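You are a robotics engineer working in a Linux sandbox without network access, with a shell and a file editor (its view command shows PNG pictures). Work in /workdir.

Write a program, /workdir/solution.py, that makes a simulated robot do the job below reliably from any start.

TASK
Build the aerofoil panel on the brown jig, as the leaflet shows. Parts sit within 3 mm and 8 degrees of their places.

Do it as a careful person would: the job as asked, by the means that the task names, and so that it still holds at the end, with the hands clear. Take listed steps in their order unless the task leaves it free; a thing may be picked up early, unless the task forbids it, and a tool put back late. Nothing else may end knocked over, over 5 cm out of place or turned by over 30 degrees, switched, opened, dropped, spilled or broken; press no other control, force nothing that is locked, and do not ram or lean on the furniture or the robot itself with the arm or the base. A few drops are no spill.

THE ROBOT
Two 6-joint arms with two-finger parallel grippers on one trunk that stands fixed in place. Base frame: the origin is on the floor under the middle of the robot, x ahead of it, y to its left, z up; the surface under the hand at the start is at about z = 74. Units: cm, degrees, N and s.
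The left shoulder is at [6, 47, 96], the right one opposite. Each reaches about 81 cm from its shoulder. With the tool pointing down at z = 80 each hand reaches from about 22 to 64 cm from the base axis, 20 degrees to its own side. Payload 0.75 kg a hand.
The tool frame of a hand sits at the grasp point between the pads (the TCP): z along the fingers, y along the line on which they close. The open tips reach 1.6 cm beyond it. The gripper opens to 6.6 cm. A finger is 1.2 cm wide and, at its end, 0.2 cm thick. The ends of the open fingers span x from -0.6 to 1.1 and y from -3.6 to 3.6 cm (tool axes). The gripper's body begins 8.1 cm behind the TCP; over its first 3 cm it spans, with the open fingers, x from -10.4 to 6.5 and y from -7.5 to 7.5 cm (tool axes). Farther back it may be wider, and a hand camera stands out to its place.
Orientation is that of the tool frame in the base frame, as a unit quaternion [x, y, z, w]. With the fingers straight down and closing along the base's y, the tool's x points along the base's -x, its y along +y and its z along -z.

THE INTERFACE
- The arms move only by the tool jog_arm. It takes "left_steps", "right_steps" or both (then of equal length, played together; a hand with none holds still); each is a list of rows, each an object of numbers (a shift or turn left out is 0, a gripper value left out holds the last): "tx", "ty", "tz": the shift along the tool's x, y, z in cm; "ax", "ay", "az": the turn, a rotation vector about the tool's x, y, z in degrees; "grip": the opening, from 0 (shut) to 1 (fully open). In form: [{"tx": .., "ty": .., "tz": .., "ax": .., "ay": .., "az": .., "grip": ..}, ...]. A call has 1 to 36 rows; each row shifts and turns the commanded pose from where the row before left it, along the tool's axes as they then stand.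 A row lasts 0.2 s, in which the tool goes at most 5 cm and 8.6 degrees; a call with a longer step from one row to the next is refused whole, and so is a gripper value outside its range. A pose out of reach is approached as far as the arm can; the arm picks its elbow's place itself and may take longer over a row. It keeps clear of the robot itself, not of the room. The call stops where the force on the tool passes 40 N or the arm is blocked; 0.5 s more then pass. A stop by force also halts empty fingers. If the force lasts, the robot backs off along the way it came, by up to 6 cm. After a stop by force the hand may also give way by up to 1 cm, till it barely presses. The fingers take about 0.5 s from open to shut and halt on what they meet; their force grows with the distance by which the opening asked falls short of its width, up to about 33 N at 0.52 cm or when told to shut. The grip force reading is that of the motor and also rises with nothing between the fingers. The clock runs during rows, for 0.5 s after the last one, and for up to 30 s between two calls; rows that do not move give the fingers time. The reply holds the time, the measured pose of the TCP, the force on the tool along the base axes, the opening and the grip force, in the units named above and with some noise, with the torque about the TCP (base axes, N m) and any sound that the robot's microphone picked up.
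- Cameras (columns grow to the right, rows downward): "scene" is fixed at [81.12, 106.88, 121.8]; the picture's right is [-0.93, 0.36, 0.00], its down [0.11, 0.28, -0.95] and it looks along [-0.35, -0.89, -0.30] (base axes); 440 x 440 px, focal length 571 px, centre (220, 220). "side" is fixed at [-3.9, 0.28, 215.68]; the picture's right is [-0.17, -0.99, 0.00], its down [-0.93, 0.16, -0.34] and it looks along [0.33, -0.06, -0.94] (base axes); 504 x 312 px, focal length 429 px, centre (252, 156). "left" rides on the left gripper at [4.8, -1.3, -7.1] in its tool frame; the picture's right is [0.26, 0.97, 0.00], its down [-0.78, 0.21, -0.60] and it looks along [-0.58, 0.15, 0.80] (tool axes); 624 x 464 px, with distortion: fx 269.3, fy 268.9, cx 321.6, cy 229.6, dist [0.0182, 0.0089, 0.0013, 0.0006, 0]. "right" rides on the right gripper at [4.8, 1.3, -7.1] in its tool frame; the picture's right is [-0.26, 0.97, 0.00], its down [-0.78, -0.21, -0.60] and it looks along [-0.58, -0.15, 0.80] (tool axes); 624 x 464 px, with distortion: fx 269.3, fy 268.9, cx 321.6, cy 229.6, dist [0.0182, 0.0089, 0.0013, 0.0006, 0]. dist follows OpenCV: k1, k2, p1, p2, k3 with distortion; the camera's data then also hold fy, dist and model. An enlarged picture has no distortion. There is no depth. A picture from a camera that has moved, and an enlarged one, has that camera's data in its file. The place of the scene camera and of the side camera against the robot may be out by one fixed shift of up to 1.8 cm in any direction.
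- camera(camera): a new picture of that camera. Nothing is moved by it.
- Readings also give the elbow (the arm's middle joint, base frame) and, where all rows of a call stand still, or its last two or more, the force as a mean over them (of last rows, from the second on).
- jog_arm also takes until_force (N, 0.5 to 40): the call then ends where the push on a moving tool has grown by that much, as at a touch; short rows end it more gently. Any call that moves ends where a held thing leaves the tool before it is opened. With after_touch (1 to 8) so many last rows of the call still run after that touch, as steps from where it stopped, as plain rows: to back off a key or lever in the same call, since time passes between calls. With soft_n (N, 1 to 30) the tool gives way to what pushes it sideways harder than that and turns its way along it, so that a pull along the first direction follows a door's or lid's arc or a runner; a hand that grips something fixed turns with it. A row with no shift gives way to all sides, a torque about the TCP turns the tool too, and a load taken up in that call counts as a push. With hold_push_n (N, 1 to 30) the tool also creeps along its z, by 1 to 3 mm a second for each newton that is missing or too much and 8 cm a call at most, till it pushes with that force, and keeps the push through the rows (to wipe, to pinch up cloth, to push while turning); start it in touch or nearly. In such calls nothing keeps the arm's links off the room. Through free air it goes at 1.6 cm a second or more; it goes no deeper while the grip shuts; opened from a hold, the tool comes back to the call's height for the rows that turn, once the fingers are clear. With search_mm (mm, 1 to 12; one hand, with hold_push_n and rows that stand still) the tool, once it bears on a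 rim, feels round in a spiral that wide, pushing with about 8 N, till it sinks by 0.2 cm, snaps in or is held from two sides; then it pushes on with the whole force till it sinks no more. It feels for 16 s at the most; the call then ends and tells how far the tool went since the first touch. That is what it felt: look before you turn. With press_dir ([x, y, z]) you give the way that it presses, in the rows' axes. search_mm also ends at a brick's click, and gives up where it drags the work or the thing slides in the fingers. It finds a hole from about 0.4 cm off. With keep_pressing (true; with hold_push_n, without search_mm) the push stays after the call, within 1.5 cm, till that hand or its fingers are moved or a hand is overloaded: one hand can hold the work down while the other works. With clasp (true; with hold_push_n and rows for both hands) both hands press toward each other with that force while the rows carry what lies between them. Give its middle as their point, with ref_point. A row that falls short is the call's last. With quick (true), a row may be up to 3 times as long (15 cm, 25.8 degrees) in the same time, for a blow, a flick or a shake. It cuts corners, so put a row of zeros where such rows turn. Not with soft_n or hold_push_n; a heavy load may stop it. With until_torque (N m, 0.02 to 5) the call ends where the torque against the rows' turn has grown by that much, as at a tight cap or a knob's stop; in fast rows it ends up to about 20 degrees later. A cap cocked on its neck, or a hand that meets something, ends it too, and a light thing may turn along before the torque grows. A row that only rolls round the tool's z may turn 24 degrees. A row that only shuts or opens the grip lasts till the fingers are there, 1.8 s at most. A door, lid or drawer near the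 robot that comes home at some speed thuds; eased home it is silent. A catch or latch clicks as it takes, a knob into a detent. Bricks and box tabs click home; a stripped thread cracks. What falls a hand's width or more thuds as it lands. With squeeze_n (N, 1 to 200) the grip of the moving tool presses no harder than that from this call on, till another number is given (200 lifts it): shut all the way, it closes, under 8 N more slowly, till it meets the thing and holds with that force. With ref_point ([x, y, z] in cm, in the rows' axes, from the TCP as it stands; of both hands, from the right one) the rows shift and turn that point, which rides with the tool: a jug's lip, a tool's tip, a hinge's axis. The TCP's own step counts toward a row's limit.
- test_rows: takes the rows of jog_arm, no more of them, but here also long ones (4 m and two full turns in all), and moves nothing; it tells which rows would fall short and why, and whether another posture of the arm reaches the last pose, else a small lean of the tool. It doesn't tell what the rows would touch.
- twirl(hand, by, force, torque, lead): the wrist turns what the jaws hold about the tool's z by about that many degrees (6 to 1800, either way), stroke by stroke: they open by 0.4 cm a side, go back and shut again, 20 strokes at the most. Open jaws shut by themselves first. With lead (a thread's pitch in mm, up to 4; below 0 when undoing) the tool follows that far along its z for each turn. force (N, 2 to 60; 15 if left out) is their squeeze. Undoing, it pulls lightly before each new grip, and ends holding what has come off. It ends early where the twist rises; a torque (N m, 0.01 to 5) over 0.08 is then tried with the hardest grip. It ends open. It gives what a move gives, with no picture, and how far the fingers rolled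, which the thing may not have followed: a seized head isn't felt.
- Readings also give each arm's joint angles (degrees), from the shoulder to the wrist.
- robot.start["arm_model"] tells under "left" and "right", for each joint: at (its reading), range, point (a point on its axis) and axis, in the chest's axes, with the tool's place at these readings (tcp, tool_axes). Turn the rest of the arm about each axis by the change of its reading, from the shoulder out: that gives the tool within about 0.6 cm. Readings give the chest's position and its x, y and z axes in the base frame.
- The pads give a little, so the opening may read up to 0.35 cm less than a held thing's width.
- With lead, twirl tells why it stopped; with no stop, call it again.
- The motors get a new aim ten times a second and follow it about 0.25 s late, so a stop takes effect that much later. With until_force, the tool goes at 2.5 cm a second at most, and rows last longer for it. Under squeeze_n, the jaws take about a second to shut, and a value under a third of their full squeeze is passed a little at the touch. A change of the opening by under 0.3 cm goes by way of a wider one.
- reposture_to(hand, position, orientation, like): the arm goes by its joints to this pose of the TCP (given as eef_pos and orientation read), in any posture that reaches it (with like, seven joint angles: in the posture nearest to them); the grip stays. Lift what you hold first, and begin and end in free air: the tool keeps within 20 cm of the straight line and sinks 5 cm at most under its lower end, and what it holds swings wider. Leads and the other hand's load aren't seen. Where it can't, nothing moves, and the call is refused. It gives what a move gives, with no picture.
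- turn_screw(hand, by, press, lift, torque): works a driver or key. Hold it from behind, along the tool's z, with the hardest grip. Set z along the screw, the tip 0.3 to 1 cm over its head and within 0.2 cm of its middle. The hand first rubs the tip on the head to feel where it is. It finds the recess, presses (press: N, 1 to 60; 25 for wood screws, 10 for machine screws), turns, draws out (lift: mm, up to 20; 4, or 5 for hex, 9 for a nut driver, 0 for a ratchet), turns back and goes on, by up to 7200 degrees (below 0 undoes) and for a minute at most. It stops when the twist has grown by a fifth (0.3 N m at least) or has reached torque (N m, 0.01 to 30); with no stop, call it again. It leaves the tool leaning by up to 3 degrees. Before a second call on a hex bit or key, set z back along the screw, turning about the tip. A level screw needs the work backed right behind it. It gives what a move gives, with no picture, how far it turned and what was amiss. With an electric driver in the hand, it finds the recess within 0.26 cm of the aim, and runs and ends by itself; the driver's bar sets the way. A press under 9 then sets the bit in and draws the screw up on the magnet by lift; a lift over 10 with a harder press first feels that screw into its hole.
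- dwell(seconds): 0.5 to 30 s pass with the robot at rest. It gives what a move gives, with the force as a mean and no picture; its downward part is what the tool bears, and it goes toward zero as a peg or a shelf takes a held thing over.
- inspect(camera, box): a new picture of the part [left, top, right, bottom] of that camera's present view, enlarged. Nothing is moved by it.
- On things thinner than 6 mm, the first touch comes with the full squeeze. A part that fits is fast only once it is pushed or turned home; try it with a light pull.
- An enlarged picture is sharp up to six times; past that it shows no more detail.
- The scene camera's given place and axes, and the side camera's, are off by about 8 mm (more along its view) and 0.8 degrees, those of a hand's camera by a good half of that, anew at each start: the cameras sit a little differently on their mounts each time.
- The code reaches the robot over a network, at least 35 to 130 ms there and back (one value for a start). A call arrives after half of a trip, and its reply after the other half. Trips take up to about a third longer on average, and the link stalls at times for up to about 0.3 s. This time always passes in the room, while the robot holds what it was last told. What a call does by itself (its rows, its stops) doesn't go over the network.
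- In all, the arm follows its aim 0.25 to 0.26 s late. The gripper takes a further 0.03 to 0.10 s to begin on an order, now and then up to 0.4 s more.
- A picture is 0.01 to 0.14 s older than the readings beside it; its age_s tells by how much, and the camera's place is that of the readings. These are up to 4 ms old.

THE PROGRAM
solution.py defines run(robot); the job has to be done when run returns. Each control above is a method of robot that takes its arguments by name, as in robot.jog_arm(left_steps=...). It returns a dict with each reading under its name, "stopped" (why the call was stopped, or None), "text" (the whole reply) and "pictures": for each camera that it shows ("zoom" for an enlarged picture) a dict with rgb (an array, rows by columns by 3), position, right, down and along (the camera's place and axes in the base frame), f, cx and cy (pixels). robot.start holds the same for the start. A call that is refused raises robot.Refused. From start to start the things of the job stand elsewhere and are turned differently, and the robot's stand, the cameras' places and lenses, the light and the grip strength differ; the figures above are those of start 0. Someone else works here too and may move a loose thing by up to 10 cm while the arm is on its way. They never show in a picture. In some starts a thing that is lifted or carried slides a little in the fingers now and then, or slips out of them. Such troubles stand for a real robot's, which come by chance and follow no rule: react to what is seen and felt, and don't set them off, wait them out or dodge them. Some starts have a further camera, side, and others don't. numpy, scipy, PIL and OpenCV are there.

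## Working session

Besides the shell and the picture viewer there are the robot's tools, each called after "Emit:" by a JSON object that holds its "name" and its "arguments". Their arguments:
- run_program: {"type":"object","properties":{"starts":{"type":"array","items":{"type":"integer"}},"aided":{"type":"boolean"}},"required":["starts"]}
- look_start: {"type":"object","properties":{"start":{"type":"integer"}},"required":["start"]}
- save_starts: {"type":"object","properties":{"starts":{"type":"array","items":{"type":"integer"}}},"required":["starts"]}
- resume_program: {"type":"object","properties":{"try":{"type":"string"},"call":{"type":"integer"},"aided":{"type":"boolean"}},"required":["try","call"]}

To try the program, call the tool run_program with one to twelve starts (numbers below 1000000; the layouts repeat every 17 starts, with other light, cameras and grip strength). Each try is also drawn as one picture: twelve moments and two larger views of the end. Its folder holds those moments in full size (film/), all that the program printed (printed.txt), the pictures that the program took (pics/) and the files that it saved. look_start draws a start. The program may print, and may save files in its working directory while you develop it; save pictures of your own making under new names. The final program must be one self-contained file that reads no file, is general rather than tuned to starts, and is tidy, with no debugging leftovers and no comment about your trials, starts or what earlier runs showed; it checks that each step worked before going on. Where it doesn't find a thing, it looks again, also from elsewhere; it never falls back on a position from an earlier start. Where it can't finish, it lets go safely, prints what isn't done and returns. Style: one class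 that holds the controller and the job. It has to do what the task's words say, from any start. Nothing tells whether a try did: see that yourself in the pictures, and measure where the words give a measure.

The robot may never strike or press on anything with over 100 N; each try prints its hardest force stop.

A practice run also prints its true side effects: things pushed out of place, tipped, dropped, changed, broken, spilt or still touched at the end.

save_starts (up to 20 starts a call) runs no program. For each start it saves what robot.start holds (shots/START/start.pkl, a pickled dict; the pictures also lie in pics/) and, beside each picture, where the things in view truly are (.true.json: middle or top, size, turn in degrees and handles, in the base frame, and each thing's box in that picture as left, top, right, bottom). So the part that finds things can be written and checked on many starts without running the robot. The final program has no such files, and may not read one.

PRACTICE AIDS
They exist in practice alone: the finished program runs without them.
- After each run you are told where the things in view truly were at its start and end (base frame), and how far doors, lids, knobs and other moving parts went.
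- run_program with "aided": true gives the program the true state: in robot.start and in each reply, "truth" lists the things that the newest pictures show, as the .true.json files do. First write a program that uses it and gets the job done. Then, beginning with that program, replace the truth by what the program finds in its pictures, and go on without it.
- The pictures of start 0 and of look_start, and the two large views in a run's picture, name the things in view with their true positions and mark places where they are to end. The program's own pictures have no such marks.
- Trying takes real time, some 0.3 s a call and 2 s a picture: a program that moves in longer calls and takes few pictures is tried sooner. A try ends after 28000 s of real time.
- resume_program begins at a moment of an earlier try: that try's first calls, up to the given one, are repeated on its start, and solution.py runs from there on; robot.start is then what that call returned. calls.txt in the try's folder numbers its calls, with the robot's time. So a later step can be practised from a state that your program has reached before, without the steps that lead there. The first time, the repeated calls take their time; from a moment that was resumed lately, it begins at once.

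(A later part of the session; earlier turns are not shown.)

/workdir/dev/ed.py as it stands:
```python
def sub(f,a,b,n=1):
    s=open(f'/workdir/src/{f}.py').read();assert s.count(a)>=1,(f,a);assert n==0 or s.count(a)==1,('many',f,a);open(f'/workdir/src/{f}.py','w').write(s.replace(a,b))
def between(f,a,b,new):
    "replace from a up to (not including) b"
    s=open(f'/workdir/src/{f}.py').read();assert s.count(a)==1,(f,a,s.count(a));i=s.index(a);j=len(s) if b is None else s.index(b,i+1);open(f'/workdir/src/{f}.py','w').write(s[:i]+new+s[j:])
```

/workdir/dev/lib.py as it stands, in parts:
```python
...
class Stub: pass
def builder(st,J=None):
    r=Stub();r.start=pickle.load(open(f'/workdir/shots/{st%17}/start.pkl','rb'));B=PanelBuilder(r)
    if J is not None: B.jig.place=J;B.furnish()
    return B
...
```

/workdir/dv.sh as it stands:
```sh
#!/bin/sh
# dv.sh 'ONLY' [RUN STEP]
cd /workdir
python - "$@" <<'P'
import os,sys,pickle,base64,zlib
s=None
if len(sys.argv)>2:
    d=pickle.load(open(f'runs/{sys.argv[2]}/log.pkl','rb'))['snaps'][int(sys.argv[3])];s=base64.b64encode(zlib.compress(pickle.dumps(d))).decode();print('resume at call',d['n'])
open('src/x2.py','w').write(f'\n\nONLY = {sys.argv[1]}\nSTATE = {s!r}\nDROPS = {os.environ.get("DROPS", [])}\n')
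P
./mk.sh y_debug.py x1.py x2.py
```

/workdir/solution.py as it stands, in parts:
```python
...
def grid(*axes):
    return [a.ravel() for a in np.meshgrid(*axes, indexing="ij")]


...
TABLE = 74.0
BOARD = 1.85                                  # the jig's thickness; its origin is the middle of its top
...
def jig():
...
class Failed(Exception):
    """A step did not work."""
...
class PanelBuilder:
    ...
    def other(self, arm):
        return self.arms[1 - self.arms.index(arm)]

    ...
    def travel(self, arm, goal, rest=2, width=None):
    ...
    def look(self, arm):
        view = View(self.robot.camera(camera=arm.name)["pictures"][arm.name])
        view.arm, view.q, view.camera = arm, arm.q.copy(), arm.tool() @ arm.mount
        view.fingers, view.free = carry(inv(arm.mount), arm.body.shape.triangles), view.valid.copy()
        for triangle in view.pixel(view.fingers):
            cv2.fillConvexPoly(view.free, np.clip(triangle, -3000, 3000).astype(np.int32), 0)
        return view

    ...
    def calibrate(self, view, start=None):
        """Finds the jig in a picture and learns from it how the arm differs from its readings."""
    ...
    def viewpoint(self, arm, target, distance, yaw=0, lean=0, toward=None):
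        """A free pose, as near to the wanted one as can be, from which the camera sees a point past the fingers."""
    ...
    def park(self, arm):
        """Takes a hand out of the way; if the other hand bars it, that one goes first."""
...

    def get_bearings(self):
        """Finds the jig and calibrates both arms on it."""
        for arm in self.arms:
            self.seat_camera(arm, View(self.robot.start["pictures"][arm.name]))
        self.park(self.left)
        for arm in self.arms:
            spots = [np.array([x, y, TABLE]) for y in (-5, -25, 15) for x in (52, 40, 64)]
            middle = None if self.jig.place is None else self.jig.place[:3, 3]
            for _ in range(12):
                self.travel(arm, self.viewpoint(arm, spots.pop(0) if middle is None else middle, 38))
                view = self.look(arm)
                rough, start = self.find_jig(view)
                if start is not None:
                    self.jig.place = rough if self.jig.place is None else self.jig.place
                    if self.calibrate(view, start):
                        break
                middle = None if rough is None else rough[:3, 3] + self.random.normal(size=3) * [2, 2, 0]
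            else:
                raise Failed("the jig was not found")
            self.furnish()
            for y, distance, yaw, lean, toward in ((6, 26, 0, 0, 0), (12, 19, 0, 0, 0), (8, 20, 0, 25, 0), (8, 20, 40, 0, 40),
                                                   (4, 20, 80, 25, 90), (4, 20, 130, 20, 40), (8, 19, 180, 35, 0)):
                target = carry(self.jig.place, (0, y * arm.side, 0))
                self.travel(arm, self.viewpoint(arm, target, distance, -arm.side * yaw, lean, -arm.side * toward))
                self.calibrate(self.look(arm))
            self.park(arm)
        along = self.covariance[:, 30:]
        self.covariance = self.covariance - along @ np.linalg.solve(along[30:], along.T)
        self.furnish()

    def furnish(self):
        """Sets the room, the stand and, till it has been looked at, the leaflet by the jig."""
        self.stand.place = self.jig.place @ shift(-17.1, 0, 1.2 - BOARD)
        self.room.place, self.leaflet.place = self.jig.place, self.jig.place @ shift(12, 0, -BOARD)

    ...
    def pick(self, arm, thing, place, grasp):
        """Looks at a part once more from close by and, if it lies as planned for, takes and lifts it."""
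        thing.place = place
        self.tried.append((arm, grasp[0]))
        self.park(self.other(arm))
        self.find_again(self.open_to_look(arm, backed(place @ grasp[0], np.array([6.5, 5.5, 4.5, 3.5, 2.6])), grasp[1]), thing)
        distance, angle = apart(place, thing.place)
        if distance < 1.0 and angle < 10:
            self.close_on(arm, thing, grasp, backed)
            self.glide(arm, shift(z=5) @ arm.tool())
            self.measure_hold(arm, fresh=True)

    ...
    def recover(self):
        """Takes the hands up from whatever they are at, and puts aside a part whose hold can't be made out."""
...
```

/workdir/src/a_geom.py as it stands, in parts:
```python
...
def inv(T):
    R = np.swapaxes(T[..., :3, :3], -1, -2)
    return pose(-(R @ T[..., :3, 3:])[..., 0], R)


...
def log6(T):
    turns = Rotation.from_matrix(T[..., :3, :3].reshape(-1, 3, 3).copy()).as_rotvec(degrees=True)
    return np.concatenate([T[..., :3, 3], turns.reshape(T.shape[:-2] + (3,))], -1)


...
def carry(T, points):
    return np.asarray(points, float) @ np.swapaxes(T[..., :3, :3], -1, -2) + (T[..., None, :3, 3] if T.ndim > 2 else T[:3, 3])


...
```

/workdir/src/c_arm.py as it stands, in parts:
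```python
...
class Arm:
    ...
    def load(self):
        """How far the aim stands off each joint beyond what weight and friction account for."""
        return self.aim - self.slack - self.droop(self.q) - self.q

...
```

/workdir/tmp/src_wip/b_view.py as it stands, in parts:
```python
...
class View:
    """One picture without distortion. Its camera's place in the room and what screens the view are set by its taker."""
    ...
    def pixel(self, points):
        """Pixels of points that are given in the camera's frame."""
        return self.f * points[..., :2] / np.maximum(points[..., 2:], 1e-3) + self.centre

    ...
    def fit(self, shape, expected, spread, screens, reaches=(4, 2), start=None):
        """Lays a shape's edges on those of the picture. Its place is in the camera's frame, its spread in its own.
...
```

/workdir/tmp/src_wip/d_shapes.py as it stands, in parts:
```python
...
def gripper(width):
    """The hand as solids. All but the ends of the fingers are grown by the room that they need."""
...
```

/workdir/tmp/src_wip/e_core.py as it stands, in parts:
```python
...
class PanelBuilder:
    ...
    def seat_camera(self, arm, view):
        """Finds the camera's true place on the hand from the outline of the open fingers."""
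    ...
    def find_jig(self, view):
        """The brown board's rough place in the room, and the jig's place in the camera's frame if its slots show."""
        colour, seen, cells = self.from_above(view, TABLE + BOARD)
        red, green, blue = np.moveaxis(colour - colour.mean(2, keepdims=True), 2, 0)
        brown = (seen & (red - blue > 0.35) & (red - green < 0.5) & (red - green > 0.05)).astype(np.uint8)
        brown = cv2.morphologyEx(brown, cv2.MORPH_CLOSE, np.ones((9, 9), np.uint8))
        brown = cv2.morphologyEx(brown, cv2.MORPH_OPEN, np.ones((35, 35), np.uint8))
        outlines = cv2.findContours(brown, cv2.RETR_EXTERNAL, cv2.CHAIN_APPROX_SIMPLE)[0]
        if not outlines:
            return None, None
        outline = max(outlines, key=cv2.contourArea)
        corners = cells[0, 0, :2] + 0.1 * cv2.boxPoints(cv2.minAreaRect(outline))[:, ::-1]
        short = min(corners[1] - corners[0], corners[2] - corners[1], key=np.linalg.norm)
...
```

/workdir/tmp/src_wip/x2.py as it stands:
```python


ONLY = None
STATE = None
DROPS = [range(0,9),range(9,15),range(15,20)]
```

Emit:
{"name": "save_starts", "arguments": {"starts": [1040,1041,1042,1043,1044,1045,1046,1047,1048,1049,1050,1051,1052,1053,1054,1055,1056,1057,1058,209]}}

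```text
shots/1040: start.pkl, pics/000_scene.true.json, pics/000_right.true.json, pics/000_left.true.json, pics/000_side.true.json
shots/1041: start.pkl, pics/000_scene.true.json, pics/000_right.true.json, pics/000_left.true.json, pics/000_side.true.json
shots/1042: start.pkl, pics/000_scene.true.json, pics/000_right.true.json, pics/000_left.true.json, pics/000_side.true.json
shots/1043: start.pkl, pics/000_scene.true.json, pics/000_right.true.json, pics/000_left.true.json, pics/000_side.true.json
shots/1044: start.pkl, pics/000_scene.true.json, pics/000_right.true.json, pics/000_left.true.json, pics/000_side.true.json
shots/1045: start.pkl, pics/000_scene.true.json, pics/000_right.true.json, pics/000_left.true.json, pics/000_side.true.json
shots/1046: start.pkl, pics/000_scene.true.json, pics/000_right.true.json, pics/000_left.true.json, pics/000_side.true.json
shots/1047: start.pkl, pics/000_scene.true.json, pics/000_right.true.json, pics/000_left.true.json, pics/000_side.true.json
shots/1048: start.pkl, pics/000_scene.true.json, pics/000_right.true.json, pics/000_left.true.json, pics/000_side.true.json
shots/1049: start.pkl, pics/000_scene.true.json, pics/000_right.true.json, pics/000_left.true.json, pics/000_side.true.json
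shots/1050: start.pkl, pics/000_scene.true.json, pics/000_right.true.json, pics/000_left.true.json, pics/000_side.true.json
shots/1051: start.pkl, pics/000_scene.true.json, pics/000_right.true.json, pics/000_left.true.json, pics/000_side.true.json
shots/1052: start.pkl, pics/000_scene.true.json, pics/000_right.true.json, pics/000_left.true.json, pics/000_side.true.json
shots/1053: start.pkl, pics/000_scene.true.json, pics/000_right.true.json, pics/000_left.true.json, pics/000_side.true.json
shots/1054: start.pkl, pics/000_scene.true.json, pics/000_right.true.json, pics/000_left.true.json, pics/000_side.true.json
shots/1055: start.pkl, pics/000_scene.true.json, pics/000_right.true.json, pics/000_left.true.json, pics/000_side.true.json
shots/1056: start.pkl, pics/000_scene.true.json, pics/000_right.true.json, pics/000_left.true.json, pics/000_side.true.json
shots/1057: start.pkl, pics/000_scene.true.json, pics/000_right.true.json, pics/000_left.true.json, pics/000_side.true.json
shots/1058: start.pkl, pics/000_scene.true.json, pics/000_right.true.json, pics/000_left.true.json, pics/000_side.true.json
shots/209: start.pkl, pics/000_scene.true.json, pics/000_right.true.json, pics/000_left.true.json, pics/000_side.true.json
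```

```bash
cd /workdir; cat > dev/m2.py <<'P'
from PIL import Image
import numpy as np,glob,os,cv2
R={}
for f in glob.glob('shots/*/pics/000_*.png')+glob.glob('runs/*/pics/000_*.png'):
    d=f.split('/')[1];st=int(d.split('start')[-1].split('_')[0]);c=f.split('_')[-1][:-4]
    if (st,c) in R: continue
    a=np.array(Image.open(f).convert('RGB')).astype(float);g=a.mean(2)
    R[st,c]=(np.percentile(g,75),(a.min(2)>250).mean(),f,a[g>np.percentile(g,60)].mean(0),np.abs(cv2.Laplacian(g,-1)).mean())
for cam in ('left','right','scene','side'):
    L=sorted((v[0],k[0],v[1]) for k,v in R.items() if k[1]==cam);print(cam,len(L),' '.join(f'{s}:{p:.0f}' for p,s,_ in L[:5]),'| med',L[len(L)//2][0].round(),'|',' '.join(f'{s}:{p:.0f}({q:.2f})' for p,s,q in L[-7:]))
L=sorted((v[0],k,v[2]) for k,v in R.items() if k[1] in('left','right'))
sel=L[:5]+L[-10:];M=Image.new('RGB',(312*5,232*3))
for i,(p,k,f) in enumerate(sel):
    a=np.array(Image.open(f).convert('RGB').resize((312,232)));cv2.putText(a,str(k),(4,220),0,.6,(255,0,0),2);M.paste(Image.fromarray(a),(i%5*312,i//5*232))
M.save('tmp/m.png')
P
python dev/m2.py; cat shots/209/pics/000_left.json; cat shots/209/pics/000_right.json
```

```text
left 105 1028:120 1047:123 4:127 1001:128 1029:130 | med 159.0 | 1039:190(0.00) 9:197(0.00) 3:197(0.00) 1054:200(0.01) 1006:201(0.02) 1033:208(0.02) 209:255(0.40)
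right 105 6:104 5:106 1047:107 1048:114 7:116 | med 143.0 | 1052:174(0.00) 3:178(0.00) 1036:180(0.00) 9:186(0.00) 1050:187(0.00) 1043:187(0.00) 1024:213(0.00)
scene 105 1009:136 1047:138 1034:139 11:140 1010:142 | med 165.0 | 1015:211(0.00) 9:214(0.00) 211:214(0.00) 1052:214(0.00) 1039:214(0.00) 1024:216(0.01) 1050:219(0.01)
side 105 1001:115 6:122 7:129 1008:129 1:135 | med 165.0 | 1042:196(0.00) 117:197(0.01) 1050:199(0.01) 1058:200(0.00) 3:203(0.02) 116:204(0.00) 1039:205(0.00)
{"position": [34.27, 13.14, 102.57], "right": [-0.2519, 0.9676, 0.0182], "down": [0.7855, 0.1935, 0.588], "along": [0.5654, 0.1624, -0.8087], "f": 269.3, "cx": 321.6, "cy": 229.6, "fy": 268.9, "dist": [0.0182, 0.0089, 0.0013, 0.0006, 0], "model": "radial", "age_s": 0.019}{"position": [31.5, -19.39, 107.87], "right": [0.2523, 0.9675, -0.0186], "down": [0.7858, -0.1937, 0.5874], "along": [0.5647, -0.1628, -0.8091], "f": 269.3, "cx": 321.6, "cy": 229.6, "fy": 268.9, "dist": [0.0182, 0.0089, 0.0013, 0.0006, 0], "model": "radial", "age_s": 0.043}
```

View /workdir/tmp/m.png

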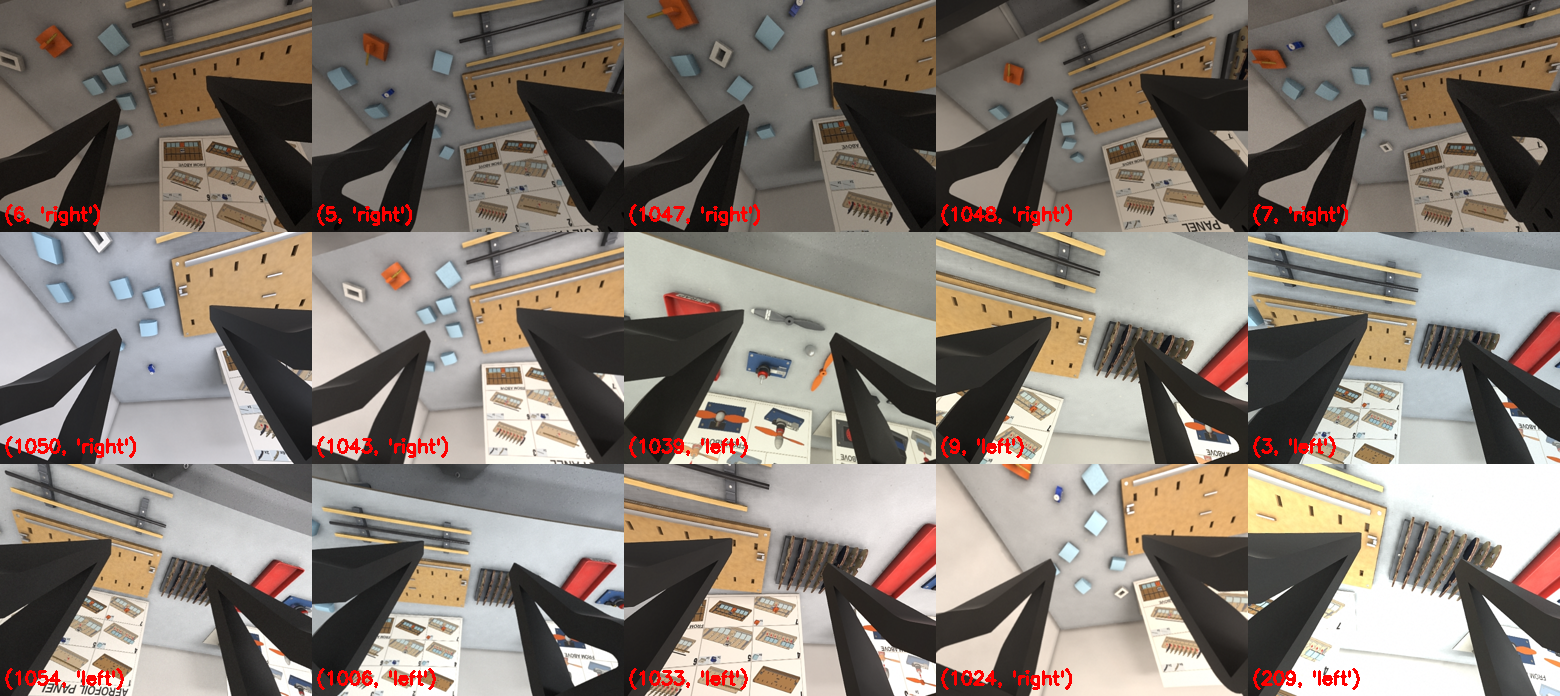

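```bash
cd /workdir/dev; python - <<'P'
from ed import *
sub('e_core','''        red, green, blue = np.moveaxis(colour - colour.mean(2, keepdims=True), 2, 0)
        brown = (seen & (red - blue > 0.35) & (red - green < 0.5) & (red - green > 0.05)).astype(np.uint8)''',
'''        red, green, blue = np.moveaxis(colour, 2, 0)
        warm = np.where(red > np.log(272), red - blue > 0.15, (red - blue > 0.35) & (red - green > 0.05))      # paler where the red is clipped
        brown = (seen & warm & (red - green < 0.5)).astype(np.uint8)''')
P
cat > m3.py <<'P'
from lib import *
for r in sorted(glob.glob('/workdir/runs/03[13]_start*')):
    st=int(r.split('start')[1]);B=builder(st);o=[]
    for arm in B.arms:
        fs=sorted(glob.glob(r+f'/pics/*_{arm.name}.png'),key=lambda f:int(f.split('/')[-1].split('_')[0]))[1:6 if st==209 else 2]
        for f in fs:
            pic=json.load(open(f[:-3]+'json'));pic['rgb']=np.array(Image.open(f).convert('RGB'));v=View(pic);v.free=v.valid.copy()
            for t in v.pixel(carry(inv(arm.mount),gripper(6.6).triangles)): cv2.fillConvexPoly(v.free,np.clip(t,-3000,3000).astype(np.int32),0)
            a,b=B.find_jig(v);o.append(f"{arm.name[0]}{'' if a is None else a[:2,3].round().astype(int)}{'+' if b is not None else '-'}")
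    print(st,*o,end=' | ')
P
python m3.py
```

```text
100 r[ 60 -10]- l[60 -7]+ | 101 r[ 49 -14]+ l[ 50 -14]+ | 102 r[49 -9]+ l[50 -8]+ | 103 r[51 -7]+ l[50 -8]+ | 104 r[62 -8]- l[ 62 -10]+ | 105 r[54 -7]+ l[55 -8]+ | 106 r[ 49 -13]+ l[ 49 -13]+ | 107 r[50 -9]+ l[51 -9]+ | 108 r[51 -7]+ l[49 -7]+ | 11 r[51 -9]+ l[49 -9]+ | 2 r[62 -9]+ l[61 -9]+ | 6 r[50 -7]+ l[50 -7]+ | 200 r[49 -7]- l[ 48 -10]+ | 201 r[ 54 -13]+ l[ 53 -14]+ | 202 r[ 61 -10]- l[59 -7]+ | 203 r[ 49 -14]+ l[ 50 -14]+ | 204 r[50 -9]+ l[49 -8]+ | 205 r[50 -8]+ l[51 -9]+ | 206 r[62 -9]+ l[61 -9]+ | 207 r[55 -7]+ l[56 -8]+ | 208 r[ 50 -13]+ l[ 48 -13]- | 209 r[ 51 -10]+ r[ 51 -10]- r[ 51 -16]- r[ 51 -10]- r[ 51 -14]- l[50 -8]+ l[50 -8]+ l[50 -8]+ l[50 -8]+ l[50 -8]+ | 210 r[51 -7]+ l[49 -7]+ | 211 r[ 55 -11]+ l[ 57 -14]+ | 
```

```bash
cd /workdir/dev; cat > m4.py <<'P'
from lib import *
o=[]
for st in list(range(1000,1059))+[209]:
    r=Stub();r.start=pickle.load(open(f'/workdir/shots/{st}/start.pkl','rb'));B=PanelBuilder(r)
    for arm in B.arms:
        v=View(r.start['pictures'][arm.name]);fit=v.fit;F=[]
        def spy(*a): F.append(fit(*a));return F[-1]
        v.fit=spy;m=arm.mount;ok=B.seat_camera(arm,v);o.append((round(F[0].share,2),st,arm.name[0],log6(inv(m)@arm.mount).round(1)))
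o.sort(key=lambda e:e[0])
for e in o[:8]: print(e)
A=np.array([e[3] for e in o]);print(A.mean(0).round(2),A.std(0).round(2),abs(A).max(0))
P
time python m4.py
```

```text
(np.float64(0.94), 1015, 'l', array([ 0.1,  0.1,  0.8, -0.4,  0.2, -0. ]))
(np.float64(0.94), 1019, 'l', array([-0.1,  0.3,  0.2, -0.2,  0.1,  0.4]))
(np.float64(0.94), 1036, 'l', array([-0.1,  0.1, -0.1, -0.4,  0.1,  0.6]))
(np.float64(0.94), 1049, 'l', array([-0.3,  0.7,  0.7, -0.2,  0.1,  0. ]))
(np.float64(0.95), 1004, 'l', array([ 0.1,  0.3, -0.6, -0.3,  0.2, -0.4]))
(np.float64(0.95), 1012, 'l', array([-0.2,  0.1, -0.6,  0.1,  0.2, -0.2]))
(np.float64(0.95), 1023, 'l', array([ 0.1,  0.1,  0. ,  0.2,  0.1, -0.3]))
(np.float64(0.95), 1035, 'l', array([-0.2, -0.3, -0.2, -0.2,  0.2,  0.3]))
[-0.03  0.08  0.11 -0.07  0.01  0.03] [0.26 0.27 0.49 0.19 0.16 0.26] [0.7 0.8 1.5 0.6 0.4 0.6]
real	0m57.169s
user	0m57.659s
sys	0m2.729s
```

```bash
cd /workdir/dev; python - <<'P'
from ed import *
between('e_core','    def get_bearings(self):','        along = self.covariance[:, 30:]','''    def picture_of(self, arm, target, distance, *attitude):
        """A picture of a point; if the arm does not get there, it tries from a little elsewhere."""
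        for change in (0, 1.5, 3):
            try:
                self.park(self.other(arm))
                spot = target + self.random.normal(size=3) * [change, change, 0]
                self.travel(arm, self.viewpoint(arm, spot, distance + change, *attitude), width=6.6)
                return self.look(arm)
            except Failed:
                self.recover()
        raise Failed(f"the {arm.name} camera does not get a view of a place")

    def sight_jig(self, arm):
        """Looks over the table, and again at whatever is brown there, till the jig shows well enough to calibrate on."""
        for y, x in zip(*grid((-5, -25, 15), (52, 40, 64))):
            target = np.array([x, y, TABLE]) if self.jig.place is None else self.jig.place[:3, 3]
            for _ in range(3):
                try:
                    view = self.picture_of(arm, target, 38)
                except Failed:
                    break
                rough, start = self.find_jig(view)
                if rough is None:
                    break
                if start is not None:
                    self.jig.place = rough if self.jig.place is None else self.jig.place
                    if self.calibrate(view, start):
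                        return
                target = rough[:3, 3] + self.random.normal(size=3) * [2, 2, 0]
        raise Failed("the jig was not found")

    def get_bearings(self):
        """Finds the jig and calibrates both arms on it."""
        for arm in self.arms:
            if not self.seat_camera(arm, View(self.robot.start["pictures"][arm.name])):
                self.park(arm)
                self.seat_camera(arm, self.look(arm))
        for arm in self.arms:
            self.sight_jig(arm)
            self.furnish()
            for y, distance, yaw, lean, toward in ((6, 26, 0, 0, 0), (12, 19, 0, 0, 0), (8, 20, 0, 25, 0), (8, 20, 40, 0, 40),
                                                   (4, 20, 80, 25, 90), (4, 20, 130, 20, 40), (8, 19, 180, 35, 0)):
                target = carry(self.jig.place, (0, y * arm.side, 0))
                self.calibrate(self.picture_of(arm, target, distance, -arm.side * yaw, lean, -arm.side * toward))
''')
sub('i_job','''        self.park(self.other(arm))
        self.travel(arm, self.viewpoint(arm, carry(self.jig.place, (x, y, -BOARD)), distance, *attitude), width=6.6)
        view = self.look(arm)
''','''        view = self.picture_of(arm, carry(self.jig.place, (x, y, -BOARD)), distance, *attitude)
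''')
P
cd ..; ./dv.sh None; tail -4 solution.py
```

```text
ONLY = None
STATE = None
DROPS = []
```

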